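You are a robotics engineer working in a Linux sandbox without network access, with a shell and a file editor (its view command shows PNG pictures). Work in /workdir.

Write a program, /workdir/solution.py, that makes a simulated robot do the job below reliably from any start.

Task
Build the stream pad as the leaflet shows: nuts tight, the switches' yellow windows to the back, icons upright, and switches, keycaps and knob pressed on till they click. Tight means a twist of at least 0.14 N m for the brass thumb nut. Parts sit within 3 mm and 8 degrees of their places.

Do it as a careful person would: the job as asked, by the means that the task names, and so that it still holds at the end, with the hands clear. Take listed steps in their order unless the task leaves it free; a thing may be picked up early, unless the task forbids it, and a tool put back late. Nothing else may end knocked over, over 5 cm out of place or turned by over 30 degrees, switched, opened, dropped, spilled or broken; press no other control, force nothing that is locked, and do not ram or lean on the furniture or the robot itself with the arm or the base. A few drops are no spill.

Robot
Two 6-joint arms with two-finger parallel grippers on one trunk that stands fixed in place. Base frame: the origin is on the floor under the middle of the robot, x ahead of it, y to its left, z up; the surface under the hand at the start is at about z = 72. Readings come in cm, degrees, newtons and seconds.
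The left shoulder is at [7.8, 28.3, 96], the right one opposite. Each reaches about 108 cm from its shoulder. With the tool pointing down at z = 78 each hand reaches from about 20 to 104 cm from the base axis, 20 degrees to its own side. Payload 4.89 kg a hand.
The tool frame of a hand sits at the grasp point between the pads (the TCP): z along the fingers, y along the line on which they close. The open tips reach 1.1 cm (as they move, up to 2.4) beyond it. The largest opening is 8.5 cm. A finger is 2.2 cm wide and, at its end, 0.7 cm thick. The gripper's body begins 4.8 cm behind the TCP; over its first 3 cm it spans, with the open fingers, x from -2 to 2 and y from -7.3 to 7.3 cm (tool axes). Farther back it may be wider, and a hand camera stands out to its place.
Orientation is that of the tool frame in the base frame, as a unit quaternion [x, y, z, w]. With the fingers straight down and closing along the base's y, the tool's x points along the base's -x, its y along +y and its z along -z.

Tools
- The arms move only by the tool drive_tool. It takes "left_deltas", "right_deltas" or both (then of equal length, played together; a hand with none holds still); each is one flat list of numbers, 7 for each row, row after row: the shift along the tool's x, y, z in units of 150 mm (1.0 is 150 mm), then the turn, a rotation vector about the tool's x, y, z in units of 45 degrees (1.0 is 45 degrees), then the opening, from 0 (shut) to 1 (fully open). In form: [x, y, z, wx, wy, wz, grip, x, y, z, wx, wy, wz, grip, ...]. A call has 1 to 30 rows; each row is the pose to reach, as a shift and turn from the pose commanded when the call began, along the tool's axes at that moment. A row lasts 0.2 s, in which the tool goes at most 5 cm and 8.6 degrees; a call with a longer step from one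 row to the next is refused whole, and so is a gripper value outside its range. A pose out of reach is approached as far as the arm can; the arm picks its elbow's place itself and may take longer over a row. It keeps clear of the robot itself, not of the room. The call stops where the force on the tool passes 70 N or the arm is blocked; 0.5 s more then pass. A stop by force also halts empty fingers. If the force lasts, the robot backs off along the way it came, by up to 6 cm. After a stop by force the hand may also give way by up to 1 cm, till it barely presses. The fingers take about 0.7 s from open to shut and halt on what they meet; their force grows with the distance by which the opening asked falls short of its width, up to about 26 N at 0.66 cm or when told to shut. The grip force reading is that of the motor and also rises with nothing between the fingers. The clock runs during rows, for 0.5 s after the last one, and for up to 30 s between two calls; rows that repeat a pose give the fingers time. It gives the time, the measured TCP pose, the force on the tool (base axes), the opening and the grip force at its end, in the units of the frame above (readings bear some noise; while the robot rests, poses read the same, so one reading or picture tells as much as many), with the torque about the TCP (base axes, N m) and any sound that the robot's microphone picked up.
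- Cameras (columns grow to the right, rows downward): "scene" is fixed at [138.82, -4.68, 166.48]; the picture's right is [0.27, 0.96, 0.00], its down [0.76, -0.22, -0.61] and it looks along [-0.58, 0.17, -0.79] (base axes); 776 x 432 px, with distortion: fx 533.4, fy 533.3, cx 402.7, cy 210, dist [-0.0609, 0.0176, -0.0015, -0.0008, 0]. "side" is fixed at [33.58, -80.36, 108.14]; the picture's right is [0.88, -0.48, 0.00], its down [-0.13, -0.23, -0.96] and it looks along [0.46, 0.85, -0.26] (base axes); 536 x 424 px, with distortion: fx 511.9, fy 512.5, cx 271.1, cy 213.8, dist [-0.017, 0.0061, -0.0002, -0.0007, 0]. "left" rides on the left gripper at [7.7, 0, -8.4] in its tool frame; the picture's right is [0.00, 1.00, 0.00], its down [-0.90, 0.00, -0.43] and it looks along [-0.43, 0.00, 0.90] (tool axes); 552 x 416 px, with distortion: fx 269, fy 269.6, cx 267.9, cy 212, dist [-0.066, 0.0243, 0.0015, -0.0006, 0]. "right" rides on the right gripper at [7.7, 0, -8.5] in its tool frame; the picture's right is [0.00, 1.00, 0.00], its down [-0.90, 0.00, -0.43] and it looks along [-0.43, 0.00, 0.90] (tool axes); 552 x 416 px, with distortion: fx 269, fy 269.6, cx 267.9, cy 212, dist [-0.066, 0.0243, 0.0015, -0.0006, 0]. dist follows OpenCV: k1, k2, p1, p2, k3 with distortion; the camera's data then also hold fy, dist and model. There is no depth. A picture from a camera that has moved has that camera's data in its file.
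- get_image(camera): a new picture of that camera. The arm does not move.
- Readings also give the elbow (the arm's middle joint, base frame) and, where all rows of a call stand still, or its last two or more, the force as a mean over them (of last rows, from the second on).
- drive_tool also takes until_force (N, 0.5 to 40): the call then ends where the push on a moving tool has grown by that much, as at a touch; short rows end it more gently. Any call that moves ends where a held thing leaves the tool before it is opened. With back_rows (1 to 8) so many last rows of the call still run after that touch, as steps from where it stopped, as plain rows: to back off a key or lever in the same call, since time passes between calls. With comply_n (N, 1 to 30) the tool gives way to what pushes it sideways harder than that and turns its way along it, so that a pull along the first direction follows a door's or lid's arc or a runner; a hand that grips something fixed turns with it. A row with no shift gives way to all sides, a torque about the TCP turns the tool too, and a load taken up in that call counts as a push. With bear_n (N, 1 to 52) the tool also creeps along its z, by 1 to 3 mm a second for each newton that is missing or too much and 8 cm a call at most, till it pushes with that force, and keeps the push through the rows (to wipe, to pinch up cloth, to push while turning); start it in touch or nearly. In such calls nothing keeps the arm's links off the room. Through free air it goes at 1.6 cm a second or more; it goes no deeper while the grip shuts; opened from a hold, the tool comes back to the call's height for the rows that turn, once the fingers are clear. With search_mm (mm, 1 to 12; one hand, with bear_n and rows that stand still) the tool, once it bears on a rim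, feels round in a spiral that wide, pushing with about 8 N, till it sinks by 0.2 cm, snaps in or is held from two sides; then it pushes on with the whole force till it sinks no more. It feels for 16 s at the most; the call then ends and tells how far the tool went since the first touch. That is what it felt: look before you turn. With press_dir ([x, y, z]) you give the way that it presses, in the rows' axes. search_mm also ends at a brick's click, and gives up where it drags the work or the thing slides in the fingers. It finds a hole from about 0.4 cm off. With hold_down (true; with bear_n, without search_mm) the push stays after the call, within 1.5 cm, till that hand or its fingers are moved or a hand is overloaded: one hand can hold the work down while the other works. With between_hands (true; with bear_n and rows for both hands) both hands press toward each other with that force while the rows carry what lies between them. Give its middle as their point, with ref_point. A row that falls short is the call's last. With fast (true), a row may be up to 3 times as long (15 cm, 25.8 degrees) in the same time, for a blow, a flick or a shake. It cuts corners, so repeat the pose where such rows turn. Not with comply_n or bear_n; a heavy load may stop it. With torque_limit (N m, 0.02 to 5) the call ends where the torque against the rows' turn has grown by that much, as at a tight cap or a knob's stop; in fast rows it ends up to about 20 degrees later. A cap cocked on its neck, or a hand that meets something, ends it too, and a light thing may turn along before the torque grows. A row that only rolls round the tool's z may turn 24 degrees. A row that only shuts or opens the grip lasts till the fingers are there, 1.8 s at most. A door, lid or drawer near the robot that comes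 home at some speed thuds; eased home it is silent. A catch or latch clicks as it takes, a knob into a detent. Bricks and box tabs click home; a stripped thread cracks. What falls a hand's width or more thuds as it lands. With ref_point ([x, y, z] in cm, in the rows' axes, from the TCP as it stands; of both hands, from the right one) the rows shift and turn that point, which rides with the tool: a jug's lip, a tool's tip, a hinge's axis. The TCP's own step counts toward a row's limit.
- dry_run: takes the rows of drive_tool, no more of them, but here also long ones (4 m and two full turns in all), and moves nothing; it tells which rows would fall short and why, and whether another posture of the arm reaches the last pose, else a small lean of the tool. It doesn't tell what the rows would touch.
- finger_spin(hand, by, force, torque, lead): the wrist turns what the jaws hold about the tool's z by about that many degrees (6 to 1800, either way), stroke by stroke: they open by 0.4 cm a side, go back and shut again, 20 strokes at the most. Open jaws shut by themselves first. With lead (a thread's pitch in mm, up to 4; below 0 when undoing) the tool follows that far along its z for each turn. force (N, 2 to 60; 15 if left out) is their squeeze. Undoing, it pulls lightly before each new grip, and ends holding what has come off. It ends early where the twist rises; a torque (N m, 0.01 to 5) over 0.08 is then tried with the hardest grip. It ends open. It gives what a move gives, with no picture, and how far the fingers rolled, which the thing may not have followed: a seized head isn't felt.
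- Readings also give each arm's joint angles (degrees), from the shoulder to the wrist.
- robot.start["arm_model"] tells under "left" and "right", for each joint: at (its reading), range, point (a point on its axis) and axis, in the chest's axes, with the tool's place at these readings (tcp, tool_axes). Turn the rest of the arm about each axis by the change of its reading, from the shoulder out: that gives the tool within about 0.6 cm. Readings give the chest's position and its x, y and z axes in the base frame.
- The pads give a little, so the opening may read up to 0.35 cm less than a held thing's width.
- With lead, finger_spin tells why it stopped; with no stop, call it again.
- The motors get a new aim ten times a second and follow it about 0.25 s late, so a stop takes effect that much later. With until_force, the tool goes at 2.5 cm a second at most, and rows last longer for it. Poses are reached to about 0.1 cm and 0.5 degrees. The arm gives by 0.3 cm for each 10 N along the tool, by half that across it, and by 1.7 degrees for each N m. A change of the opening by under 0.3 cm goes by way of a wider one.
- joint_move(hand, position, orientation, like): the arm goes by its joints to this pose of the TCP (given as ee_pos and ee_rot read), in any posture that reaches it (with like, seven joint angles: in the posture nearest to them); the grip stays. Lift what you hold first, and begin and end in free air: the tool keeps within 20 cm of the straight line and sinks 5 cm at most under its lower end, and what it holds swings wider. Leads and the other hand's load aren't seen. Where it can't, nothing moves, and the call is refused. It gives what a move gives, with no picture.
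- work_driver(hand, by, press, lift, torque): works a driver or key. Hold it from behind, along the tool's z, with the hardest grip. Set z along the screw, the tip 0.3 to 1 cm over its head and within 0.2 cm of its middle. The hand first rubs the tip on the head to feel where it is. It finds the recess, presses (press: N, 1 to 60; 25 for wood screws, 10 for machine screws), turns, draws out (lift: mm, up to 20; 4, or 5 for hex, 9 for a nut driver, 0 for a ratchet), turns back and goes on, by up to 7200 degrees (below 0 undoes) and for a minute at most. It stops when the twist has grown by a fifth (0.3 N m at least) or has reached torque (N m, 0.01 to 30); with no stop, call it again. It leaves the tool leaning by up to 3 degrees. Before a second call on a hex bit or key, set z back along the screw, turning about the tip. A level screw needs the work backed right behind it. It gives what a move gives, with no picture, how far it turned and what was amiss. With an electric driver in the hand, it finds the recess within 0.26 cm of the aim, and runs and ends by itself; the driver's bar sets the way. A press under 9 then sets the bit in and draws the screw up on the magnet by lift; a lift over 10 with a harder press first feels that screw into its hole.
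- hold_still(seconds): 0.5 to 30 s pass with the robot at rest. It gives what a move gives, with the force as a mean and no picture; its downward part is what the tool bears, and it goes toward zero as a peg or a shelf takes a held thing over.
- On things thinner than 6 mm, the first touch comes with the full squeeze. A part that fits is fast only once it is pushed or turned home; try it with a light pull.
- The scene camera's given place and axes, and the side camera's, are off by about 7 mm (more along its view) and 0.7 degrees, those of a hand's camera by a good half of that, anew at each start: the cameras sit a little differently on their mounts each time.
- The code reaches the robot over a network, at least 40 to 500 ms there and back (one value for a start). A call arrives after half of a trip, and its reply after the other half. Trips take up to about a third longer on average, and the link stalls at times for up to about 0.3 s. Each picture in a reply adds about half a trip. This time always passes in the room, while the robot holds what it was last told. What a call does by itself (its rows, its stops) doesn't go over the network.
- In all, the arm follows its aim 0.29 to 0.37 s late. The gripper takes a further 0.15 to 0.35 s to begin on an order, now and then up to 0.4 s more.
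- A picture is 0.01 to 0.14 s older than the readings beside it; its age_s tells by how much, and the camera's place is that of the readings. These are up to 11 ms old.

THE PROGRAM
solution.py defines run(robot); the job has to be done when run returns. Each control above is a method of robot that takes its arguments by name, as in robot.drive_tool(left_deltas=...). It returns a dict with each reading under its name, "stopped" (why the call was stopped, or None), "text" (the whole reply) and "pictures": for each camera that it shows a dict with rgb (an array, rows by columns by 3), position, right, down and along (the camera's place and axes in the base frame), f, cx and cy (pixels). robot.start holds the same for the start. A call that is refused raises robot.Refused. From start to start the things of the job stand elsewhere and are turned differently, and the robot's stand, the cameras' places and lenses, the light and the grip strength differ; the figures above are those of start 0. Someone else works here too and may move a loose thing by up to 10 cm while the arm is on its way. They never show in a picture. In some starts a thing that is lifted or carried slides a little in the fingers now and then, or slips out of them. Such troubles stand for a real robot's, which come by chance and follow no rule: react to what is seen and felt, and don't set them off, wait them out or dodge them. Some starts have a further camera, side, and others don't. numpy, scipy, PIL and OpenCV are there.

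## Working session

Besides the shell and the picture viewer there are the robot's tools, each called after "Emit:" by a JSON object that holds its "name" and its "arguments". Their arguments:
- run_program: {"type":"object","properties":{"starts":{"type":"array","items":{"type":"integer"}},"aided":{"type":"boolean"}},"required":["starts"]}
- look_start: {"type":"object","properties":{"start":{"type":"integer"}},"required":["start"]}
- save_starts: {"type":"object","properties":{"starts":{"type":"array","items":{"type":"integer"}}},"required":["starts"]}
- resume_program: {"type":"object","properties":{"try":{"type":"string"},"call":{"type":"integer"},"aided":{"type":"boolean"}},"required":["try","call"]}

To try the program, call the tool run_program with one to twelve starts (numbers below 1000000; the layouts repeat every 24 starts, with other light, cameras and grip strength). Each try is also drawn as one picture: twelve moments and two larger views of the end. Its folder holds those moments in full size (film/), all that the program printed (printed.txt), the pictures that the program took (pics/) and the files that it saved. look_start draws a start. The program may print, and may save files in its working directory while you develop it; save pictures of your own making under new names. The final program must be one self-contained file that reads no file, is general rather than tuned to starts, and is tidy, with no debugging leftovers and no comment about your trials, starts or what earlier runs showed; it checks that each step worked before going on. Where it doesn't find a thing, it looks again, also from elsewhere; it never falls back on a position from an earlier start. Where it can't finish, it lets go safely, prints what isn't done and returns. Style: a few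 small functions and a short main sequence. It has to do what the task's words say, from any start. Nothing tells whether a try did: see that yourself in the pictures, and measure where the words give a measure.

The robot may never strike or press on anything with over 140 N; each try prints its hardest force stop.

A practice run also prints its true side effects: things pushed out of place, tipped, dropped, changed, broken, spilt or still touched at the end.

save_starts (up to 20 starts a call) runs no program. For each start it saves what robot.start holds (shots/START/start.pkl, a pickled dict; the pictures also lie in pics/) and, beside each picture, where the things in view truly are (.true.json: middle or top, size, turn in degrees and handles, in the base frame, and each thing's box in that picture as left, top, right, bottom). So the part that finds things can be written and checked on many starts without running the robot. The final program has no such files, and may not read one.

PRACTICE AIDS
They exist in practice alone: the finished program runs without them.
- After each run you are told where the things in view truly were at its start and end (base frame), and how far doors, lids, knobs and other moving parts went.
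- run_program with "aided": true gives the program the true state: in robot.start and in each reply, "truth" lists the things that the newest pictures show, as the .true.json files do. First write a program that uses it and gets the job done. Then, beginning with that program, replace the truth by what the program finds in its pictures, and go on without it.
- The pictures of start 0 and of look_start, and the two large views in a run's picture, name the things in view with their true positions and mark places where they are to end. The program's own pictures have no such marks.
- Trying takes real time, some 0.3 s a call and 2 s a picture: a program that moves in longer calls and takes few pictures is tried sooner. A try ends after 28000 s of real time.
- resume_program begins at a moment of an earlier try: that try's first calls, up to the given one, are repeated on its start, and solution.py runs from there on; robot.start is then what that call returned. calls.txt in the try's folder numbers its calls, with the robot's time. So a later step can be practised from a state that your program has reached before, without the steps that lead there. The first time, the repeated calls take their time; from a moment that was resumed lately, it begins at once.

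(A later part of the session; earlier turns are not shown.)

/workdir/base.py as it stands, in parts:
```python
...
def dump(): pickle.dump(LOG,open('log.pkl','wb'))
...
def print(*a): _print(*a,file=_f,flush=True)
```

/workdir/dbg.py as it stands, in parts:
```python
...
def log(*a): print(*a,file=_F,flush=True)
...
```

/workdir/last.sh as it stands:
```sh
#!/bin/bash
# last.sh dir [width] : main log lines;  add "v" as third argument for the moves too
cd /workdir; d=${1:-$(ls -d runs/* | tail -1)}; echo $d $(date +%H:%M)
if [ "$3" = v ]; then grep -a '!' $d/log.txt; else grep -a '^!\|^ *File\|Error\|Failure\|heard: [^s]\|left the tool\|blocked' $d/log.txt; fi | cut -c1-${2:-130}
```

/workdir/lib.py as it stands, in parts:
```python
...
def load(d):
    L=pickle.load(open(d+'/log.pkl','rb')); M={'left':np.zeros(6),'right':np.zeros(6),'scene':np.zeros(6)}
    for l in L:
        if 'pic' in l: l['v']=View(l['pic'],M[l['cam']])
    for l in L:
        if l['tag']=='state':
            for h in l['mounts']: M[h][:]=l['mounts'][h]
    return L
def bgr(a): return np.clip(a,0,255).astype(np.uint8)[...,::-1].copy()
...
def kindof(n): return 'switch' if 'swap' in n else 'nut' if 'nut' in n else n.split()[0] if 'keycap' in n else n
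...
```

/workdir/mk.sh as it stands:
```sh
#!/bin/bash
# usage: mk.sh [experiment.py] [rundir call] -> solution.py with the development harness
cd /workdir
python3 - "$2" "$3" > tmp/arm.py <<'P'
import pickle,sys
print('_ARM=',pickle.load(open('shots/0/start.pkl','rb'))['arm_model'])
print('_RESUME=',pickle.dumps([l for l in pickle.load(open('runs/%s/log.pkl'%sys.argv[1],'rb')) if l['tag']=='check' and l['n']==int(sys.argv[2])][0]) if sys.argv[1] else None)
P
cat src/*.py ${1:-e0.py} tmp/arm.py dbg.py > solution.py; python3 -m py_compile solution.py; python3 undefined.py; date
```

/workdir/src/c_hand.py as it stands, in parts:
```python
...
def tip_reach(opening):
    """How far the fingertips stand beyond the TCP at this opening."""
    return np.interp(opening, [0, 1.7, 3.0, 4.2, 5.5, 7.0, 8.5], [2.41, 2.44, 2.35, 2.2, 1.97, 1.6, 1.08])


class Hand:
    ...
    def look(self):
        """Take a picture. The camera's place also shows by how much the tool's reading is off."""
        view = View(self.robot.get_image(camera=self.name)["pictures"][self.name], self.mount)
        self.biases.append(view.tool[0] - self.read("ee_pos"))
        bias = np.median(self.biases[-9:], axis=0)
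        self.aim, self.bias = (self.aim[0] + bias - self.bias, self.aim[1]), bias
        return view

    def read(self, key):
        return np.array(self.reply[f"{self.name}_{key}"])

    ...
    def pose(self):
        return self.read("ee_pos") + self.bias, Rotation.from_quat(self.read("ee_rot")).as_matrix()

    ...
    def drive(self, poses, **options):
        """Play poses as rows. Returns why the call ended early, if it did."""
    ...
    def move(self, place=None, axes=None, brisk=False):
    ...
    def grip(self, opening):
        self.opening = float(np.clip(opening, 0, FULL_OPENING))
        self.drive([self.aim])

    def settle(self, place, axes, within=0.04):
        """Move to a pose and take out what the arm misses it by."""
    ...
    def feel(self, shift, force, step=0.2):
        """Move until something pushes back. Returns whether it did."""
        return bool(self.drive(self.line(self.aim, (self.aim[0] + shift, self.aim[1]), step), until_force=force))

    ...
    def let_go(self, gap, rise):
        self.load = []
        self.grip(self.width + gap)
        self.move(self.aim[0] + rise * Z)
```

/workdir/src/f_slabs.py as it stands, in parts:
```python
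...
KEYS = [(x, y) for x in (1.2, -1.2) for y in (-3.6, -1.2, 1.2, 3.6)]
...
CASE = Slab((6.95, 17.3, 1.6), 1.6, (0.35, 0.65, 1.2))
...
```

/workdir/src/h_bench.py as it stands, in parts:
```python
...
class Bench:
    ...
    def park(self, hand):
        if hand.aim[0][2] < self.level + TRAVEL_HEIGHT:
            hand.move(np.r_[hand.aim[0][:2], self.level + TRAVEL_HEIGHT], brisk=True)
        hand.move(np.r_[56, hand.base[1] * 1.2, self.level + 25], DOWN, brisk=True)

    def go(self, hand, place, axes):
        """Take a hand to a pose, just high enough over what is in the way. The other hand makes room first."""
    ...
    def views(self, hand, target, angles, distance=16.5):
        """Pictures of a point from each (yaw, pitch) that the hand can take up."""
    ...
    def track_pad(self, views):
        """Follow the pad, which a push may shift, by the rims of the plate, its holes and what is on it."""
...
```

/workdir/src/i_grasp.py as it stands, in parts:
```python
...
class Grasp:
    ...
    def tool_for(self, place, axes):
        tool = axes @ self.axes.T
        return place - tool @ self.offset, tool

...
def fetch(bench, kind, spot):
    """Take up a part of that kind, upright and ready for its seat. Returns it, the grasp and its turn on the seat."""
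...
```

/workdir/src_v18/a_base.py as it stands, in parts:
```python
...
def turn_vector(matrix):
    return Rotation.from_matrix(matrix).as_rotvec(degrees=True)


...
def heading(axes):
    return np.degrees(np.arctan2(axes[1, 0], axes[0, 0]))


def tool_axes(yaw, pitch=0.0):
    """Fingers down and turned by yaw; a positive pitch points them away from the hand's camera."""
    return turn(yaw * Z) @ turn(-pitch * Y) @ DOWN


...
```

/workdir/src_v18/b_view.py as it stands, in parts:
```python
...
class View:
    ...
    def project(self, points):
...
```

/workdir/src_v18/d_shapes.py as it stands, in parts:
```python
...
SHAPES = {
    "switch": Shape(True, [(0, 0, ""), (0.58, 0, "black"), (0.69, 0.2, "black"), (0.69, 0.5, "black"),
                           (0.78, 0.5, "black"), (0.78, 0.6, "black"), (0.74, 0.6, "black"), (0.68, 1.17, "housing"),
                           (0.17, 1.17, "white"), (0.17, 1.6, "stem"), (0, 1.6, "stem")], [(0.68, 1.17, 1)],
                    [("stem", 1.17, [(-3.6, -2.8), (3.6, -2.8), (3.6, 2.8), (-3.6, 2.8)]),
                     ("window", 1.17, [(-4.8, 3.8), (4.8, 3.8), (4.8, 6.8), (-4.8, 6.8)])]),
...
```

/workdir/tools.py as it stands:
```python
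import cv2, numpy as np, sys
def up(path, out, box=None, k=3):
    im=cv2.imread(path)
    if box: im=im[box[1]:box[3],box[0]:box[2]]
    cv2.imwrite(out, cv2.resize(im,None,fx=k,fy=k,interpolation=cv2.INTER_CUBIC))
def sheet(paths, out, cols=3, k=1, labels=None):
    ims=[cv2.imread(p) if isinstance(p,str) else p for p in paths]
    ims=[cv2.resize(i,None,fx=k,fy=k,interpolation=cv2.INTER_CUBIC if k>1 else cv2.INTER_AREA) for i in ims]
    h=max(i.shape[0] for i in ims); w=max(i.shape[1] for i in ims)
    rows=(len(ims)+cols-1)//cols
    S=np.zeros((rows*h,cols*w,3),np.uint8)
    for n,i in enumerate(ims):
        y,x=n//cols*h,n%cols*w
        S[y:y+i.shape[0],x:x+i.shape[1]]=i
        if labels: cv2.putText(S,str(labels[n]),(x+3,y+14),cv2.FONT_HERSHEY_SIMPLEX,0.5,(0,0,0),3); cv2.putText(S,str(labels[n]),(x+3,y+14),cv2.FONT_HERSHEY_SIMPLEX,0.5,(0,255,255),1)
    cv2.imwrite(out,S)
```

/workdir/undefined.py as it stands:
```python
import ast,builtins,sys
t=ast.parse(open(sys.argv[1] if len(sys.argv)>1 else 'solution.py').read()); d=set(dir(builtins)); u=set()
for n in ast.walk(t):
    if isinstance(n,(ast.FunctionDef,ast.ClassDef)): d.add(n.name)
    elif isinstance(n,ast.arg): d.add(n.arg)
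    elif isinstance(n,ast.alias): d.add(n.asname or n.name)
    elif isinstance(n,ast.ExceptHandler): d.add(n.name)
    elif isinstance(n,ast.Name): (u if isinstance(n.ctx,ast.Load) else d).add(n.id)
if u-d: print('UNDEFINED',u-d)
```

```bash
cd /workdir && for s in 1 4 5 6 7 8 10 11 12; do echo "$s: $(./last.sh runs/019_start$s 100 | sed -n '3p;5,6p' | tr '\n' ' ')"; done; for s in 3 9; do ./last.sh runs/019_start$s 110 | grep -v "checkpoint\|^! pad\|^! hold -*0.[01]\|=====\|height.*snap\|found.*tilt 0"; done
```

```text
1: ! locate 0.64 [76.11 11.52 74.48] [ 0.   0.  -0.1] ! in hand 0.74 [0.04 0.01 0.03] [ 0.33 -0.    0.11] ! height [-0.03  0.03  0.28] 
4: ! locate 0.64 [71.25  6.53 74.43] [0.   0.   0.33] ! in hand 0.81 [-0.04  0.    0.01] [0.27 0.   0.07] ! height [-0.01  0.03  0.38] 
5: ! locate 0.7 [71.17 -3.44 74.45] [ 0.    0.   -0.39] ! in hand 0.76 [ 0.03 -0.01 -0.02] [ 0.59 -0.01 -0.19] ! height [-0.07 -0.04  1.37] 
6: ! locate 0.7 [76.16  1.46 74.49] [0.   0.   0.33] ! in hand 0.78 [-0.07 -0.04 -0.02] [ 0.03  0.   -0.07] ! height [ 0.   -0.02  0.31] 
7: ! locate 0.61 [71.15 -3.55 74.45] [0.   0.   0.33] ! in hand 0.83 [-0.   -0.01  0.02] [0.15 0.   0.03] ! height [-0.02 -0.03  0.33] 
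8: ! locate 0.59 [71.11  6.46 74.44] [ 0.    0.   -0.23] ! in hand 0.8 [-0.03 -0.    0.03] [ 0.47 -0.    0.08] ! height [-0.07 -0.04  0.3 ] 
10: ! locate 0.65 [76.16  6.39 74.45] [ 0.    0.   -0.53] ! in hand 0.73 [-0.04 -0.04 -0.11] [-0.68  0.01  0.41] ! height [-0.03 -0.02  0.39] 
11: ! locate 0.69 [76.23  6.49 74.45] [ 0.    0.   -0.78] ! in hand 0.89 [-0.03 -0.01  0.  ] [ 0.45 -0.01  0.07] ! height [-0.04 -0.06  0.31] 
12: ! locate 0.64 [71.2  -3.42 74.44] [ 0.    0.   -0.17] ! in hand 0.84 [ 0.   -0.    0.02] [ 0.31 -0.   -0.07] ! height [0.04 0.02 0.4 ] 
runs/019_start3 01:32
! locate 0.54 [81.14 -3.63 74.47] [ 0.    0.   -0.44]
! locate 0.98 [76.67 24.38 74.  ] [-0.23  0.67 -0.4 ]
! in hand 0.86 [0.03 0.01 0.03] [ 0.39 -0.   -0.31]
! height [-0.04  0.04  0.21]
! locate 0.77 [81.11 -3.62 74.58] [-0.31  0.16 -0.62]
! locate 0.65 [81.14 -3.65 74.47] [ 0.    0.   -0.46]
! locate 0.78 [85.67 24.38 74.17] [-0.38  0.07 -0.45]
! in hand 0.76 [-0.02  0.02 -0.  ] [ 0.26 -0.   -0.33]
! height [0.05 0.01 0.26]
! locate 0.5 [81.19 -3.59 75.03] [-0.9  -0.16 -0.41]
! locate 0.56 [81.14 -3.63 74.47] [ 0.    0.   -0.48]
! locate 0.98 [94.66 24.37 74.02] [-0.09  0.06 -0.45]
! in hand 0.89 [-0.03  0.01  0.04] [ 0.18 -0.   -0.39]
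! height [ 0.05 -0.    0.17]
! locate 0.93 [81.19 -3.65 75.14] [-0.13 -0.11 -0.46]
! height [-0.01  0.06  0.5 ] []
! bring in right [0.   0.   2.09] 3.199906025394022 tool z [ 0.12  0.07 -0.99] end 8.0
! height [ 0.09 -0.03  1.26] []
! height [-0.14  0.01  0.43] []
! locate 0.47 [81.07 -3.62 74.47] [ 0.    0.   -0.51]
322 ! r t808  [79.92 -7.15 77.72] F [-0.5 -1.   0.3] w 1.94  heard: pop
! found switch [ 66.4  -12.4   72.72] tilt 140 yaw 47 score 1.9
! bring in left [0.   0.   2.59] 2.7340725056520054 tool z [-0.4  -0.34 -0.85] end -58.0
! found switch [74.41 10.73 73.57] tilt 101 yaw 135 score 1.6
! bring in left [0.   0.   2.59] 2.62301772340066 tool z [ 0.37  0.38 -0.85] end -58.0
! bring in right [0.   0.   2.09] 2.5599999427795415 tool z [ 0.23  0.15 -0.96] end 16.0
! locate 0.44 [81.22 -3.68 74.47] [0.   0.   0.31]
! bring in right [0.35 0.   2.34] 2.799999952316285 tool z [ 0.26 -0.1  -0.96] end 16.0
! bring in left [0.7  0.   2.09] 2.7999999523162837 tool z [ 0.  0. -1.] end 0.0
592 ! l t1210  [82.47 -0.01 78.96] F [ 0.2  0.  -0.9] w 1.86  heard: pop
! found purple [68.89 -6.46 73.06] tilt 28 yaw 120 score 3.4
! bring in left [0.   0.   2.34] 3.2033006671671536 tool z [ 0.  0. -1.] end 17.86657484924188
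! bring in left [-0.35  0.    2.34] 2.799999952316285 tool z [ 0.27  0.06 -0.96] end -16.0
705 ! l t1383  [80.2  -2.47 78.86] F [-0.4 -0.6  0.9] w 1.86  heard: pop
! height [-0.12  0.01  0.41] []
! pressed knob [ 0.12 -0.05  0.02] ['snap']
! pressed green [0.14 0.07 0.03] []
! pressed blue [0.05 0.02 0.03] []
! pressed purple [-0.13  0.12  0.04] []
! pressed pink [0.03 0.04 0.02] []
! pressed red [-0.02 -0.07  0.04] []
! pressed orange [-0.02  0.08  0.02] []
! pressed yellow [-0.01 -0.02  0.05] []
! locate 0.39 [81.23 -3.69 74.47] [0.   0.   0.32]
! wall 2810 cpu 44
runs/019_start9 01:32
! locate 0.46 [76.65  1.4  74.46] [ 0.    0.   -0.57]
! locate 0.32 [72.36 29.42 73.96] [-0.16  0.31 -0.62]
! searched 0.96 [71.62 29.4  73.93] [-0.1   0.09 -0.42]
! locate 0.94 [71.62 29.42 73.96] [-0.13  0.67 -0.51]
! in hand 0.82 [ 0.    0.02 -0.  ] [ 0.08  0.   -0.36]
! height [-0.05  0.06  1.87]
! height [-0.52  0.01  0.29]
! locate 0.79 [76.13  1.42 74.55] [-0.61  0.02 -0.78]
! locate 0.55 [76.09  1.41 74.46] [ 0.    0.   -0.54]
! locate 0.36 [81.27 29.42 74.13] [-0.21  0.08 -0.41]
! searched 0.75 [80.62 29.4  74.15] [-0.21 -0.12 -0.54]
! locate 0.76 [80.62 29.41 74.16] [-0.24  0.24 -0.54]
! in hand 0.55 [ 0.09  0.03 -0.03] [ 0.49 -0.01 -0.01]
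! height [ 0.03 -0.    1.59]
! height [-0.9  -0.02  0.17]
! locate 0.53 [75.19  1.46 74.91] [ 0.13  0.29 -3.62]
! locate 0.58 [75.23  1.41 74.46] [ 0.    0.   -3.77]
! locate 0.34 [90.41 29.42 73.99] [-0.14 -0.25 -0.57]
! searched 0.99 [89.59 29.39 74.03] [ 0.04  0.16 -0.55]
! locate 0.98 [89.63 29.41 73.98] [-0.18 -0.09 -0.57]
! in hand 0.92 [-0.03  0.03 -0.02] [ 0.16 -0.01  0.33]
! height [ 0.07 -0.01  0.23]
! locate 0.92 [75.28  1.35 75.07] [-0.21 -0.33 -3.71]
! height [-0.01  0.02  1.16] []
! height [-0.49 -0.06  0.44] []
! height [-0.02 -0.02  0.47] []
! locate 0.53 [74.93  1.4  74.46] [ 0.    0.   -2.72]
! found switch [ 94.49 -21.77  73.79] tilt 10 yaw -91 score 1.4
! bring in right [0.   0.   2.09] 2.6276342235027412 tool z [ 0.  0. -1.] end -1.4142534217923168
! examined switch [ 94.46 -22.34  73.56] 0.9 -> None
! examined switch [ 94.49 -33.45  73.56] 0.8 -> None
! examined nut [74.8   9.88 73.56] 4.4 -> None
! examined pink [ 93.28 -42.26  72.66] 3.3 -> pink
! examined blue [93.08  5.54 73.56] 3.0 -> blue
! examined yellow [ 78.27 -14.51  73.56] 3.0 -> yellow
! examined purple [ 71.64 -32.64  73.56] 2.8 -> purple
! examined green [65.86  1.47 73.56] 2.5 -> green
! examined orange [ 63.6  -18.43  72.66] 2.2 -> orange
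! examined red [96.99 -1.28 73.56] 2.1 -> red
! examined knob [ 92.45 -34.22  73.71] 1.5 -> knob
530 ! r t1056  [73.95  4.98 77.8 ] F [ 0.1  0.8 -0.5] w 1.9  heard: pop
! locate 0.61 [74.92  1.38 74.46] [ 0.   0.  -2.7]
! found orange [ 63.76 -18.36  73.  ] tilt 34 yaw -175 score 3.3
! bring in left [0.   0.   2.09] 2.8089443169878567 tool z [ 0.53  0.04 -0.85] end 2.26159281870504
! found red [97.42 -0.84 72.98] tilt 39 yaw -94 score 2.7
! bring in right [-0.35  0.    2.59] 2.816259912928463 tool z [ 0.41 -0.03 -0.91] end -58.0
703 ! r t1293  [73.88  0.39 78.85] F [-1.  -0.2 -0.4] w 1.89  heard: pop
! bring in left [-0.35  0.    2.34] 2.799999952316285 tool z [ 0.08 -0.26 -0.96] end -16.0
749 ! l t1356  [73.77  2.63 78.98] F [ 0.  -0.5 -1. ] w 1.85  heard: pop
771 ! l t1381  [73.84  4.96 78.94] F [ 0.3 -0.1 -0.2] w 1.78  heard: pop
! height [ 0.09 -0.03  0.44] []
794 ! r t1412  [76.15 -2.38 79.18] F [ 0.6 -1.4  0.2] w 2.3  heard: pop
! pressed knob [ 0.01 -0.04  0.03] ['snap']
! pressed green [-0.05  0.08  0.03] []
! pressed blue [-0.03  0.03  0.02] []
! pressed purple [0.09 0.07 0.04] []
! pressed pink [ 0.03 -0.05  0.02] []
! pressed red [0.06 0.05 0.01] []
! pressed orange [-0.   -0.08  0.01] []
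! pressed yellow [-0.07  0.13  0.02] []
! locate 0.59 [74.88  1.37 74.46] [ 0.    0.   -2.59]
! wall 2755 cpu 67
```

```bash
cd /workdir && for s in 3 9; do grep -a "heard\|=====" runs/019_start$s/log.txt | sed 's/STOP.*heard/heard/; s/stopped[^h]*//' | cut -c1-125 | awk '/=====/{printf "\n%s %s%s |",$3,$4,$5;next}{n=$1; sub(/.*heard/,""); printf " %s%s",n,$0}' | cut -c1-150; done; echo; grep -a -A6 "^78[89] \|^79[0-9] " runs/019_start9/log.txt | cut -c1-130 | head -24
```

```text
nut (0,7) |
nut (0,-7) |
switch (1.2,-1.2) | 252: snap
switch (1.2,1.2) | 273: snap
switch (1.2,3.6) | 295: snap
switch (-1.2,-3.6) | 321: snap 322: pop
switch (-1.2,-1.2) | 385: snap
switch (-1.2,1.2) | 411: snap
switch (-1.2,3.6) | 459: snap
yellow (1.2,-1.2) | 516: snap
orange (1.2,1.2) | 541: snap
red (1.2,3.6) | 591: snap 592: pop
pink (-1.2,-3.6) | 619: snap
purple (-1.2,-1.2) | 664: snap
blue (-1.2,1.2) | 704: snap 705: pop
green (-1.2,3.6) | 731: snap
knob (1.2,-3.6) | 762: snap

nut (0,7) |
nut (0,-7) |
switch (1.2,-1.2) | 268: snap
switch (1.2,1.2) | 295: snap
switch (1.2,3.6) | 323: snap
switch (-1.2,-3.6) | 348: snap
switch (-1.2,-1.2) | 371: snap
switch (-1.2,1.2) | 413: snap
switch (-1.2,3.6) | 529: snap 530: pop
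yellow (1.2,-1.2) | 560: snap
orange (1.2,1.2) | 613: snap
red (1.2,3.6) | 653: snap
pink (-1.2,-3.6) | 679: snap
purple (-1.2,-1.2) | 702: snap 703: pop
blue (-1.2,1.2) | 748: snap 749: pop
green (-1.2,3.6) | 770: snap 771: pop
knob (1.2,-3.6) | 794: pop 799: snap

788 pic right
! hold -0.10 0.60 0.60
! pad 0.57 [ 0.08 -0.03  0.  ] -2.56
789   r t1404  [76.04 -2.24 80.31] F [ 0.5 -0.2 -1.1] w 1.82 
790   r t1405  [76.09 -2.16 80.19] F [ 0.4 -0.1  0.1] w 1.82 
791   r t1406  [76.04 -2.24 80.09] F [-0.1 -0.8  0.8] w 1.82 
792   r t1407  [76.09 -2.3  80.19] F [ 1.2 -0.5  0.5] w 1.82 
793 ! r t1410 {'until_force': 3} [76.16 -2.27 79.18] F [-0.9  2.3 -0.4] w 1.82 
! height [ 0.09 -0.03  0.44] []
794 ! r t1412  [76.15 -2.38 79.18] F [ 0.6 -1.4  0.2] w 2.3  heard: pop
795   r t1413  [76.09 -2.46 82.12] F [-0.8  0.   0.4] w 2.3 
796 ! r t1414  [75.95 -2.33 80.55] F [ 0.8 -0.2  0.2] w 0.01 
797   r t1415  [76.03 -2.22 80.05] F [-0.5  0.5  0.7] w 0.01 
798   r t1416  [76.08 -2.28 80.13] F [ 0.   0.7 -0.1] w 0.01 
799 ! r t1419 {'until_force': 10} [76.02 -2.29 79.29] F [-0.1  1.4  1.2] w 0.01 STOP heard: snap
! pressed knob [ 0.01 -0.04  0.03] ['snap']
800   r t1420  [75.96 -2.23 80.6 ] F [-0.8  0.5  0.9] w 0.01 
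801   r t1421  [73.86  5.2  80.55] F [-0.6 -1.2 -0.4] w 0.01 
802   r t1422  [73.9   5.14 80.02] F [0.1 0.  0.2] w 0.01 
803 ! r t1425 {'until_force': 10} [73.88  5.13 79.18] F [-0.3 -0.5  0.2] w 0.01 STOP
! pressed green [-0.05  0.08  0.03] []
```

```bash
cd /workdir && for s in 1 4 6 7 8 12; do echo "$s: $(./last.sh runs/019_start$s 100 | sed -n '2p;7,9p' | tr '\n' ' ')"; done
```

```text
1: ! checkpoint 45 ! locate 0.54 [76.01 11.66 75.03] [0.66 4.95 0.1 ] ! TROUBLE the layer doesn't lie flat on the pad [77.   12.55 83.6 ] ! locate 0.68 [76.12 11.5  74.48] [0.   0.   0.02] 
4: ! checkpoint 45 ! locate 0.56 [71.02  6.77 76.63] [ -1.45 -20.67   0.74] ! TROUBLE the layer doesn't lie flat on the pad [72.17  7.48 83.58] ! locate 0.59 [71.25  6.55 74.43] [0.  0.  0.4] 
6: ! checkpoint 45 ! locate 0.67 [76.09  1.57 75.45] [-0.6   9.27  0.17] ! TROUBLE the layer doesn't lie flat on the pad [77.12  2.33 83.42] ! locate 0.71 [76.17  1.46 74.49] [0.   0.   0.31] 
7: ! checkpoint 45 ! locate 0.64 [71.08 -3.37 75.17] [-0.61  7.01  0.45] ! TROUBLE the layer doesn't lie flat on the pad [72.2  -2.8  83.64] ! locate 0.6 [71.13 -3.55 74.45] [0.   0.   0.26] 
8: ! checkpoint 45 ! locate 0.6 [71.01  6.3  75.07] [-0.39  6.66 -0.38] ! TROUBLE the layer doesn't lie flat on the pad [72.07  7.3  83.51] ! locate 0.58 [71.11  6.45 74.44] [ 0.    0.   -0.24] 
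12: ! checkpoint 45 ! locate 0.61 [71.18 -3.53 74.97] [4.13 1.51 0.12] ! TROUBLE the layer doesn't lie flat on the pad [72.32 -2.67 83.61] ! locate 0.71 [71.19 -3.43 74.44] [ 0.    0.   -0.27] 
```

```bash
cd /workdir && export OMP_NUM_THREADS=1; cat > t25.py <<'E'
from lib import *
for d in sys.argv[1:]:
    L=load(d); last={}; print(d)
    case=[l for l in L if l['tag']=='check'][-1]['poses']['CASE']
    for l in L:
        if l['tag']=='pic' and l['truth']:
            t=l['truth']; t=t['things'] if isinstance(t,dict) else t
            for x in t:
                c=(np.array(x['centre'])-case[0])@case[1]
                if c[2]>.6 and abs(c[0])<2.5 and abs(c[1])<4.6 and kindof(x['name']) in SHAPES and c[2]<2.3:
                    k=(kindof(x['name']),min(KEYS,key=lambda k:np.hypot(*(c[:2]-k)))); v=(x['centre'][2],x['tilt'],tuple(x['foot_top_z']))
                    if k not in last: last[k]=[]
                    if not last[k] or last[k][-1][1]!=v: last[k].append((l['n'],v))
    for k in last: print(' ',k,*['%d: %.1f t%d %s'%(n,v[0],v[1],v[2]) for n,v in last[k]],sep=' | ')
E
python3 t25.py runs/019_start3 runs/019_start9 runs/019_start2 | cut -c1-230
```

```text
runs/019_start3
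  | ('switch', (1.2, -1.2)) | 256: 75.5 t0 (74.7, 76.2)
  | ('switch', (1.2, 1.2)) | 277: 75.5 t0 (74.7, 76.2) | 710: 75.6 t0 (74.8, 76.4) | 798: 75.4 t0 (74.7, 76.2)
  | ('switch', (1.2, 3.6)) | 299: 75.5 t0 (74.7, 76.2) | 597: 75.6 t0 (74.8, 76.4) | 798: 75.4 t0 (74.7, 76.2)
  | ('switch', (-1.2, -3.6)) | 325: 75.4 t0 (74.7, 76.2) | 668: 75.6 t0 (74.8, 76.4) | 798: 75.4 t0 (74.7, 76.2)
  | ('switch', (-1.2, -1.2)) | 391: 75.5 t0 (74.7, 76.2)
  | ('switch', (-1.2, 1.2)) | 415: 75.5 t0 (74.7, 76.2)
  | ('switch', (-1.2, 3.6)) | 463: 75.5 t0 (74.7, 76.2)
  | ('yellow', (1.2, -1.2)) | 522: 76.3 t0 (75.9, 76.8)
  | ('orange', (1.2, 1.2)) | 545: 76.3 t0 (75.9, 76.8) | 710: 76.5 t0 (76.0, 76.9) | 798: 76.3 t0 (75.8, 76.8)
  | ('red', (1.2, 3.6)) | 597: 76.5 t0 (76.0, 76.9) | 798: 76.3 t0 (75.8, 76.8)
  | ('green', (-1.2, 3.6)) | 735: 76.3 t0 (75.9, 76.8)
runs/019_start9
  | ('switch', (1.2, -1.2)) | 274: 75.5 t0 (74.7, 76.2) | 836: 75.4 t0 (74.7, 76.2)
  | ('switch', (1.2, 1.2)) | 301: 75.5 t0 (74.7, 76.2) | 752: 75.6 t0 (74.8, 76.4) | 836: 75.4 t0 (74.7, 76.2)
  | ('switch', (1.2, 3.6)) | 327: 75.5 t0 (74.7, 76.2) | 535: 75.6 t0 (74.8, 76.4) | 836: 75.4 t0 (74.7, 76.2)
  | ('switch', (-1.2, -3.6)) | 352: 75.5 t0 (74.7, 76.2) | 708: 75.4 t0 (74.7, 76.2)
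  | ('switch', (-1.2, -1.2)) | 375: 75.5 t0 (74.7, 76.2)
  | ('switch', (-1.2, 1.2)) | 417: 75.5 t0 (74.7, 76.2) | 776: 75.6 t0 (74.8, 76.4) | 836: 75.4 t0 (74.7, 76.2)
  | ('switch', (-1.2, 3.6)) | 535: 75.5 t0 (74.7, 76.2)
  | ('yellow', (1.2, -1.2)) | 564: 76.3 t0 (75.9, 76.8) | 836: 76.3 t0 (75.8, 76.8)
  | ('orange', (1.2, 1.2)) | 617: 76.3 t0 (75.9, 76.8) | 752: 76.5 t0 (76.0, 76.9) | 836: 76.3 t0 (75.8, 76.8)
  | ('red', (1.2, 3.6)) | 657: 76.5 t0 (76.0, 76.9) | 836: 76.3 t0 (75.8, 76.8)
  | ('green', (-1.2, 3.6)) | 776: 76.3 t0 (75.9, 76.8)
runs/019_start2
  | ('switch', (1.2, -1.2)) | 285: 75.5 t0 (74.7, 76.2)
  | ('switch', (1.2, 1.2)) | 308: 75.5 t0 (74.7, 76.2)
  | ('switch', (1.2, 3.6)) | 329: 75.5 t0 (74.7, 76.2)
  | ('switch', (-1.2, -3.6)) | 351: 75.5 t0 (74.7, 76.2) | 436: 75.6 t0 (74.8, 76.4)
  | ('switch', (-1.2, -1.2)) | 436: 75.5 t0 (74.7, 76.2) | 483: 75.6 t0 (74.8, 76.4)
  | ('switch', (-1.2, 1.2)) | 483: 75.5 t0 (74.7, 76.2)
```

```bash
cd /workdir && grep -a "checkpoint" runs/019_start2/log.txt | tail -1; cat > e21.py <<'E'
def zs(bench,tag):
    r=bench.left.robot; r.get_image(camera='scene'); _LOG.pop(); t=r.truth; t=t['things'] if isinstance(t,dict) else t
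    c=bench.poses[CASE][0]
    log('! Z',tag,[(x['name'][:3],*x['centre'],x['tilt']) for x in t if abs(x['centre'][0]-c[0])<2.5 and -5<x['centre'][1]-c[1]<1 and 'sw' in x['name'] and 'plate' not in x['name']])
def over(bench,hand,kind,spot,lift):
    seat=bench.seat(kind,spot); return seat, seat.place+(seat.shape.height/2+tip_reach(0))*Z
def build(bench):
    hand=bench.busy; v=bench.views(hand,bench.poses[CASE][0],[(0,-10)],17); bench.track_pad(v); zs(bench,'start')
    seat,place=over(bench,hand,'switch',KEYS[4],0); axes=tool_axes(heading(seat.axes)); hand.opening=0
    bench.go(hand,place+1.4*Z,axes); hand.settle(place+.9*Z,axes,.1)
    for F in (4,10,20,35):
        n=len(hand.sounds); hand.feel(-2.4*Z,F,.15); log('! press',F,hand.pose[0]-place,hand.sounds[n:]); hand.move(place+.9*Z)
        if hand.sounds[n:]: break
    hand.move(place+9*Z); zs(bench,'pressed')
    for key in (KEYS[5],KEYS[4]):
        v=bench.views(hand,bench.poses[CASE][0],[(0,-10)],17); bench.track_pad(v)
        seat=bench.seat('switch',key); place=seat.place+(tip_reach(1.5)+.1)*Z; hand.opening=1.8
        bench.go(hand,place+1.6*Z,axes); hand.settle(place+1*Z,axes); hand.feel(-1*Z,3,.2); hand.grip(0); p0=hand.pose[0]; w=hand.width
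        for lift in (.25,.45,.8,1.5):
            n=len(hand.sounds); hand.move(p0+lift*Z); up=hand.pose[0]-p0,hand.read('contact_force'); hand.feel(-(lift+.8)*Z,7,.1)
            log('! lift',lift,up,hand.pose[0]-p0,hand.sounds[n:])
            if 'snap' in hand.sounds[n:]: break
        hand.grip(w+.12); log('! release',w,hand.width); hand.move(place+9*Z); zs(bench,'relatched')
    # how the opening follows small commands
    hand.grip(0); hand.grip(1.5)
    hand.opening=1.6; hand.drive([hand.aim]); hand.opening=1.7; hand.drive([hand.aim])
    for _ in range(6): hand.drive([hand.aim]); log('! still',hand.pose[0],turn_vector(hand.pose[1]@hand.aim[1].T))
    bench.park(hand)
E
./mk.sh e21.py 019_start2 481
```

```text
! checkpoint 481
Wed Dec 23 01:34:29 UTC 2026
```

Emit:
{"name": "resume_program", "arguments": {"try": "019_start2", "call": 481, "aided": true}}

```text
start 2: the program ran to its end; ended at 1086 s after 47 calls; force stops 0; side effects: none; picture: runs/020_start2/film.png
truly, at the start (base frame, cm): pad circuit board middle [71.7, 29.5, 74.8], turned -90.0 degrees; plate foam middle [80.7, 29.5, 74.1], turned -90.0 degrees; switch plate middle [89.7, 29.5, 74.0], turned -90.0 degrees; brass thumb nut middle [86.5, -3.7, 73.6], turned -36.0 degrees; brass thumb nut middle [81.1, 15.0, 73.6], turned 19.0 degrees; hot swap switch middle [69.9, -13.8, 73.7], turned -178.0 degrees; hot swap switch middle [93.4, -29.4, 73.7], turned 95.0 degrees; hot swap switch middle [70.9, -28.7, 73.7], turned 58.0 degrees; hot swap switch middle [91.9, -18.3, 73.7], turned -104.0 degrees; hot swap switch middle [91.2, 4.3, 73.7], turned 11.0 degrees; hot swap switch middle [78.8, -31.8, 73.7], turned -107.0 degrees; hot swap switch middle [85.1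, -40.1, 72.8], turned -114.0 degrees; red icon keycap middle [76.2, -9.7, 73.4], turned 6.0 degrees; orange icon keycap middle [81.5, -15.1, 73.4], turned -54.0 degrees; yellow icon keycap middle [74.0, -16.9, 73.4], turned -115.0 degrees; green icon keycap middle [78.5, -22.5, 73.4], turned 93.0 degrees
truly, at the end (base frame, cm): pad circuit board middle [76.1, 1.4, 75.4], turned -93.0 degrees; plate foam middle [76.0, 1.4, 74.8], turned -93.0 degrees; switch plate middle [76.0, 1.3, 75.1], turned -93.0 degrees; brass thumb nut middle [76.4, 8.4, 75.8], turned -63.0 degrees; brass thumb nut middle [75.7, -5.6, 75.8], turned -39.0 degrees; hot swap switch middle [77.4, 4.9, 75.5], turned -93.0 degrees; hot swap switch middle [74.9, 2.6, 75.6], turned -93.0 degrees; hot swap switch middle [77.2, 0.1, 75.5], turned -94.0 degrees; hot swap switch middle [74.6, -2.2, 75.5], turned -93.0 degrees; hot swap switch middle [74.8, 0.2, 75.6], turned -93.0 degrees; hot swap switch middle [77.3, 2.5, 75.5], turned -94.0 degrees; hot swap switch middle [78.7, -8.3, 73.8], turned 161.0 degrees; red icon keycap middle [76.2, -9.7, 73.4], turned 6.0 degrees; orange icon keycap middle [81.5, -15.1, 73.4], turned -54.0 degrees; yellow icon keycap middle [74.0, -16.9, 73.4], turned -115.0 degrees; green icon keycap middle [78.5, -22.5, 73.4], turned 93.0 degrees
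```

```bash
cd /workdir; grep -a '!' runs/020_start2/log.txt | cut -c1-200 | sed 's/stopped in row[^;]*;//'
```

```text
! pad 0.69 [-0.02 -0.02  0.  ] -3.65
! Z start [('hot', 77.2, 0.1, 75.5, 0), ('hot', 74.7, -2.2, 75.6, 0), ('hot', 74.8, 0.2, 75.6, 0)]
485 ! r t1030  [74.7  -2.2  79.94] F [-0.1 -0.2  0.4] w 0.0 
488 ! r t1034 {'until_force': 4} [74.61 -2.11 78.63] F [-0.4 -0.1  0.6] w 0.0 STOP heard: snap
! press 4 [0.   0.07 0.05] ['snap']
! Z pressed [('hot', 77.2, 0.1, 75.5, 0), ('hot', 74.6, -2.2, 75.5, 0), ('hot', 74.8, 0.2, 75.6, 0)]
492 ! r t1038  [77.36  2.21 81.22] F [-0.5  0.1 -0.4] w 8.53 
! pad 0.76 [-0.01  0.03  0.  ] -3.67
494 ! r t1040  [74.82  0.26 79.54] F [0.5 0.  0.4] w 1.77 
499 ! r t1046 {'until_force': 3} [74.72  0.26 77.89] F [ 0.  -0.2 -0.1] w 1.77 
500 ! r t1048  [74.72  0.25 77.88] F [-0.7 -1.1 -0.4] w 1.41 
502 ! r t1051 {'until_force': 7} [74.68  0.22 77.77] F [ 0.4 -0.1  0.5] w 1.41 STOP heard: snap
! lift 0.25 (array([-0.01,  0.01,  0.24]), array([0.3, 0.8, 0.4])) [-0.04 -0.03 -0.11] ['snap']
503 ! r t1053  [74.79  0.22 77.75] F [1.  0.3 1.2] w 1.53  heard: pop, pop
! release 1.41 1.53
! Z relatched [('hot', 77.2, 0.1, 75.5, 0), ('hot', 74.7, -2.2, 75.6, 0), ('hot', 74.8, 0.2, 75.5, 0)]
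506 ! r t1056  [77.32  2.24 81.15] F [ 0.1 -0.2  0.2] w 8.46 
! pad 0.71 [ 0.   -0.03  0.  ] -3.7
508 ! r t1059  [74.6  -2.14 79.52] F [ 0.3 -0.1 -0.4] w 1.81 
511 ! r t1063 {'until_force': 3} [74.65 -2.19 77.92] F [ 0.4 -0.1  0.7] w 1.81 
512 ! r t1064  [74.65 -2.19 77.91] F [ 0.7 -0.4 -0.3] w 1.39 
514 ! r t1068 {'until_force': 7} [74.63 -2.19 77.77] F [-0.7  0.6 -0.8] w 1.39 STOP heard: snap
! lift 0.25 (array([0.1 , 0.  , 0.27]), array([-0.1,  0.8,  0. ])) [-0.02  0.   -0.14] ['snap']
515 ! r t1070  [74.72 -2.19 77.76] F [ 0.4 -0.2  0.1] w 1.48  heard: pop
! release 1.39 1.48
! Z relatched [('hot', 77.2, 0.1, 75.5, 0), ('hot', 74.6, -2.2, 75.5, 0), ('hot', 74.8, 0.2, 75.6, 0)]
518 ! r t1072  [74.56 -2.25 86.93] F [-0.1  0.1 -0.2] w 0.0 
519 ! r t1074  [74.56 -2.25 86.93] F [ 0.7  0.3 -0.4] w 1.48 
520 ! r t1076  [74.56 -2.24 86.93] F [ 0.5 -0.9  0.2] w 1.59 
! still [74.57 -2.16 86.95] [ 0.    0.11 -0.  ]
! still [74.57 -2.16 86.95] [ 0.    0.11 -0.  ]
! still [74.57 -2.17 86.95] [ 0.    0.11 -0.  ]
! still [74.57 -2.17 86.95] [ 0.    0.11 -0.  ]
! still [74.57 -2.17 86.95] [ 0.    0.11 -0.  ]
! still [74.57 -2.16 86.95] [ 0.    0.11 -0.  ]
! wall 1959 cpu 2
```

```bash
cd /workdir && cat > e22.py <<'E'
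def zs(bench,tag):
    r=bench.left.robot; r.get_image(camera='scene'); _LOG.pop(); t=r.truth; t=t['things'] if isinstance(t,dict) else t
    c=bench.poses[CASE][0]
    log('! Z',tag,[(x['name'][:3],*x['centre'],x['tilt']) for x in t if abs(x['centre'][0]-c[0])<2.5 and -5<x['centre'][1]-c[1]<5 and 'plate' not in x['name'] and 'pad' not in x['name'] and (x['centre'][0]<c[0] or x['centre'][2]!=75.5)])
def loose(bench,kind,spot,stop):
    part,grasp,spin=fetch(bench,kind,spot); hand=grasp.hand
    seat=bench.seat(kind,spot); place,axes=grasp.tool_for(seat.place,seat.axes@spin); bench.go(hand,place+2*Z,axes); bench.track_pad([hand.look()])
    seat=bench.seat(kind,spot); place,axes=grasp.tool_for(seat.place,seat.axes@spin); hand.settle(place+(stop+.5)*Z,axes)
    log('! touched',hand.feel(-.5*Z,2,.1),hand.pose[0]-place,'closing',hand.pose[1][:,1]); hand.let_go(.38,3); bench.fitted.append((kind,spot))
    bench.park(hand); zs(bench,'loose')
def presses(bench,kind,spot,forces):
    hand=bench.busy; seat=bench.seat(kind,spot); place=seat.place+(seat.shape.height/2+tip_reach(0))*Z; axes=tool_axes(heading(seat.axes)); hand.opening=0
    bench.go(hand,place+1.4*Z,axes); hand.settle(place+.9*Z,axes,.1)
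    for F,step in forces:
        n=len(hand.sounds); hand.feel(-(1.3+F*.035)*Z,F,step); log('! press',F,hand.pose[0]-place,hand.sounds[n:]); hand.move(place+.8*Z)
    hand.move(place+9*Z); zs(bench,'pressed')
def build(bench):
    loose(bench,'yellow',KEYS[4],.4)
    presses(bench,'yellow',KEYS[4],[(1.5,.07),(4,.1),(8,.1),(20,.15),(35,.15)])
    hand=bench.busy; v=bench.views(hand,bench.poses[CASE][0],[(0,-10)],17); bench.track_pad(v)
    seat=bench.seat('yellow',KEYS[4]); place=seat.place+(tip_reach(1.6)+.1)*Z; hand.opening=2.2; axes=tool_axes(heading(seat.axes)+90)
    bench.go(hand,place+1.6*Z,axes); hand.settle(place+1*Z,axes); hand.feel(-1*Z,3,.2); hand.grip(0); p0=hand.pose[0]; w=hand.width
    for lift in (.25,.45,.8):
        n=len(hand.sounds); hand.move(p0+lift*Z); up=hand.pose[0]-p0,hand.read('contact_force'); hand.feel(-(lift+.8)*Z,7,.1)
        log('! lift',lift,up,hand.pose[0]-p0,hand.sounds[n:])
        if 'snap' in hand.sounds[n:]: break
    hand.let_go(.4,9); zs(bench,'relatched')
    loose(bench,'red',KEYS[3],.25)
    presses(bench,'red',KEYS[3],[(4,.1)])
    loose(bench,'green',KEYS[5],.4)
    presses(bench,'green',KEYS[5],[(8,.15)])
    bench.park(bench.busy)
E
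./mk.sh e22.py 019_start2 481
```

```text
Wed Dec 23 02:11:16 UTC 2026
```

Emit:
{"name": "resume_program", "arguments": {"try": "019_start2", "call": 481, "aided": true}}

```text
start 2: the program ran to its end; ended at 1123 s after 68 calls; force stops 0; side effects: none; picture: runs/021_start2/film.png
truly, at the start (base frame, cm): pad circuit board middle [71.7, 29.5, 74.8], turned -90.0 degrees; plate foam middle [80.7, 29.5, 74.1], turned -90.0 degrees; switch plate middle [89.7, 29.5, 74.0], turned -90.0 degrees; brass thumb nut middle [86.5, -3.7, 73.6], turned -36.0 degrees; brass thumb nut middle [81.1, 15.0, 73.6], turned 19.0 degrees; hot swap switch middle [69.9, -13.8, 73.7], turned -178.0 degrees; hot swap switch middle [93.4, -29.4, 73.7], turned 95.0 degrees; hot swap switch middle [70.9, -28.7, 73.7], turned 58.0 degrees; hot swap switch middle [91.9, -18.3, 73.7], turned -104.0 degrees; hot swap switch middle [91.2, 4.3, 73.7], turned 11.0 degrees; hot swap switch middle [78.8, -31.8, 73.7], turned -107.0 degrees; hot swap switch middle [85.1, -40.1, 72.8], turned -114.0 degrees; red icon keycap middle [76.2, -9.7, 73.4], turned 6.0 degrees; orange icon keycap middle [81.5, -15.1, 73.4], turned -54.0 degrees; yellow icon keycap middle [74.0, -16.9, 73.4], turned -115.0 degrees; green icon keycap middle [78.5, -22.5, 73.4], turned 93.0 degrees
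truly, at the end (base frame, cm): pad circuit board middle [76.1, 1.4, 75.4], turned -93.0 degrees; plate foam middle [76.0, 1.4, 74.8], turned -93.0 degrees; switch plate middle [76.0, 1.4, 75.1], turned -93.0 degrees; brass thumb nut middle [76.4, 8.4, 75.8], turned -63.0 degrees; brass thumb nut middle [75.7, -5.6, 75.8], turned -39.0 degrees; hot swap switch middle [77.4, 4.9, 75.5], turned -93.0 degrees; hot swap switch middle [74.9, 2.6, 75.5], turned -93.0 degrees; hot swap switch middle [77.2, 0.1, 75.5], turned -94.0 degrees; hot swap switch middle [74.6, -2.2, 75.4], turned -93.0 degrees; hot swap switch middle [74.8, 0.2, 75.6], turned -93.0 degrees; hot swap switch middle [77.3, 2.5, 75.5], turned -94.0 degrees; hot swap switch middle [78.7, -8.3, 73.8], turned 161.0 degrees; red icon keycap middle [76.2, -9.7, 73.4], turned 6.0 degrees; orange icon keycap middle [81.5, -15.1, 73.4], turned -54.0 degrees; yellow icon keycap middle [74.6, -2.2, 76.3], turned -94.0 degrees; green icon keycap middle [78.5, -22.5, 73.4], turned 93.0 degrees
<run_path>.Trouble: the fingers met something on the way down
```

```bash
cd /workdir; grep -a '^!\|heard' runs/021_start2/log.txt | cut -c1-260 | sed 's/stopped in row[^;]*;//'
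```

```text
! found yellow [ 74.03 -16.87  73.32] tilt 0 yaw -25 score 3.5
! pad 0.62 [ 0.05 -0.01  0.  ] -3.76
! touched False [-0.06 -0.01  0.44] closing [0.07 1.   0.01]
! Z loose [('hot', 74.9, 2.6, 75.5, 0), ('hot', 74.6, -2.2, 75.6, 0), ('hot', 74.8, 0.2, 75.6, 0), ('yel', 74.6, -2.2, 76.6, 0)]
511 ! r t1064 {'until_force': 1.5} [74.7  -2.14 79.36] F [-0.2 -0.2  0.7] w 0.0 STOP heard: snap
! press 1.5 [0.03 0.02 0.2 ] ['snap']
! press 4 [0.09 0.04 0.02] []
! press 8 [-0.02 -0.03  0.01] []
! press 20 [0.07 0.06 0.01] []
! press 35 [-0.02  0.04 -0.07] []
! Z pressed [('hot', 74.9, 2.6, 75.5, 0), ('hot', 74.7, -2.1, 75.4, 1), ('hot', 74.8, 0.2, 75.6, 0), ('yel', 74.7, -2.1, 76.3, 1)]
! pad 0.69 [-0.09  0.03  0.  ] -3.67
! lift 0.25 (array([-0.02,  0.01,  0.1 ]), array([0.6, 0.3, 0.5])) [-0.02 -0.03 -0.01] []
! lift 0.45 (array([-0.02, -0.04,  0.39]), array([ 0. , -0.2,  0.7])) [-0.03 -0.01 -0.01] []
! lift 0.8 (array([-0.06, -0.01,  0.75]), array([-0.1,  1.2, -0.1])) [ 0.   -0.01 -0.01] []
! Z relatched [('hot', 74.9, 2.6, 75.5, 0), ('hot', 74.8, 0.2, 75.6, 0), ('yel', 74.6, -2.2, 76.3, 0)]
! found red [76.25 -9.64 73.32] tilt 0 yaw 95 score 3.3
! Traceback (most recent call last):
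! wall 169 cpu 3
```

```bash
cd /workdir && export OMP_NUM_THREADS=1; grep -a "^38[0-9] \|^37[5-9] " runs/019_start2/log.txt | cut -c1-110 | tail -12; grep -a "^22[6-9] \|^23[01] " runs/019_start2/log.txt | cut -c1-100; cat > t26.py <<'E'
from lib import *
L=load('runs/019_start2'); Q={l['n']:l['v'] for l in L if l['tag']=='pic'}
ns=[n for n in Q if 209<n<240]; print(ns)
pickle.dump({n:(l['pic'],l['v'].mount) for l in L if l['tag']=='pic' for n in [l['n']] if n in ns},open('tmp/drop2.pkl','wb'))
def crop(v,p,h=70):
    u,w=np.int32(v.project(p)); a=np.pad(v.rgb,((h,h),(h,h),(0,0))); return bgr(a[w:w+2*h,u:u+2*h])
sheet([crop(Q[n],np.array([78,-7.3,74])) for n in ns[:2]+ns[-2:]],'tmp/a.png',4,2.5)
E
python3 t26.py; ls *.png tmp/*.png 2>/dev/null | head -20
```

```text
378 pic left
379   l t879  [87.66 10.61 77.91] F [-0.8 -0.7  0.3] w 2.84 
380 ! l t881 {'until_force': 4} [87.64 10.44 76.08] F [ 1.1 -0.4 -0.1] w 2.84 
381   l t882  [87.64 10.53 76.09] F [-0.1  0.4  0. ] w 2.84 
382 ! l t884  [87.64 10.53 76.09] F [-0.7 -0.9 -0.1] w 1.35 
383   l t885  [87.63 10.55 78.55] F [ 0.3 -0.1  0.3] w 1.35 
384 ! l t886  [87.64 10.56 80.92] F [-0.9 -1.2  0.6] w 0.0 
385 ! l t888  [75.89 -0.01 83.1 ] F [-0.1 -0.5 -0.4] w 8.51 
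386 pic left
387   l t891  [77.08  2.19 83.03] F [ 0.1  0.4 -0.1] w 8.51 
388 pic left
389   l t894  [55.74 50.15 97.95] F [-0.4 -0.6  0.5] w 8.51 
226   r t654  [ 84.99 -40.03  75.05] F [ 0.2 -0.5  0.4] w 2.83 
227   r t654  [ 85.09 -40.12  75.05] F [0.7 0.  0.2] w 2.83 
228 ! r t656  [ 85.09 -40.11  75.05] F [ 0.7 -0.5 -0.2] w 1.44 
229   r t657  [ 85.01 -40.01  77.54] F [0.2 0.2 0.5] w 1.44 
230   r t658  [ 84.97 -39.99  80.78] F [ 0.2 -0.2  0.1] w 1.44 
231 ! r t661  [77.69 -2.59 80.8 ] F [-0.6 -0.1  0.5] w 0.0 STOP stopped in row 9 (right hand): the h
[212, 214, 217, 219, 222, 235, 237]
tmp/a.png
tmp/a31.png
tmp/a44.png
tmp/b.png
tmp/c.png
tmp/d.png
```

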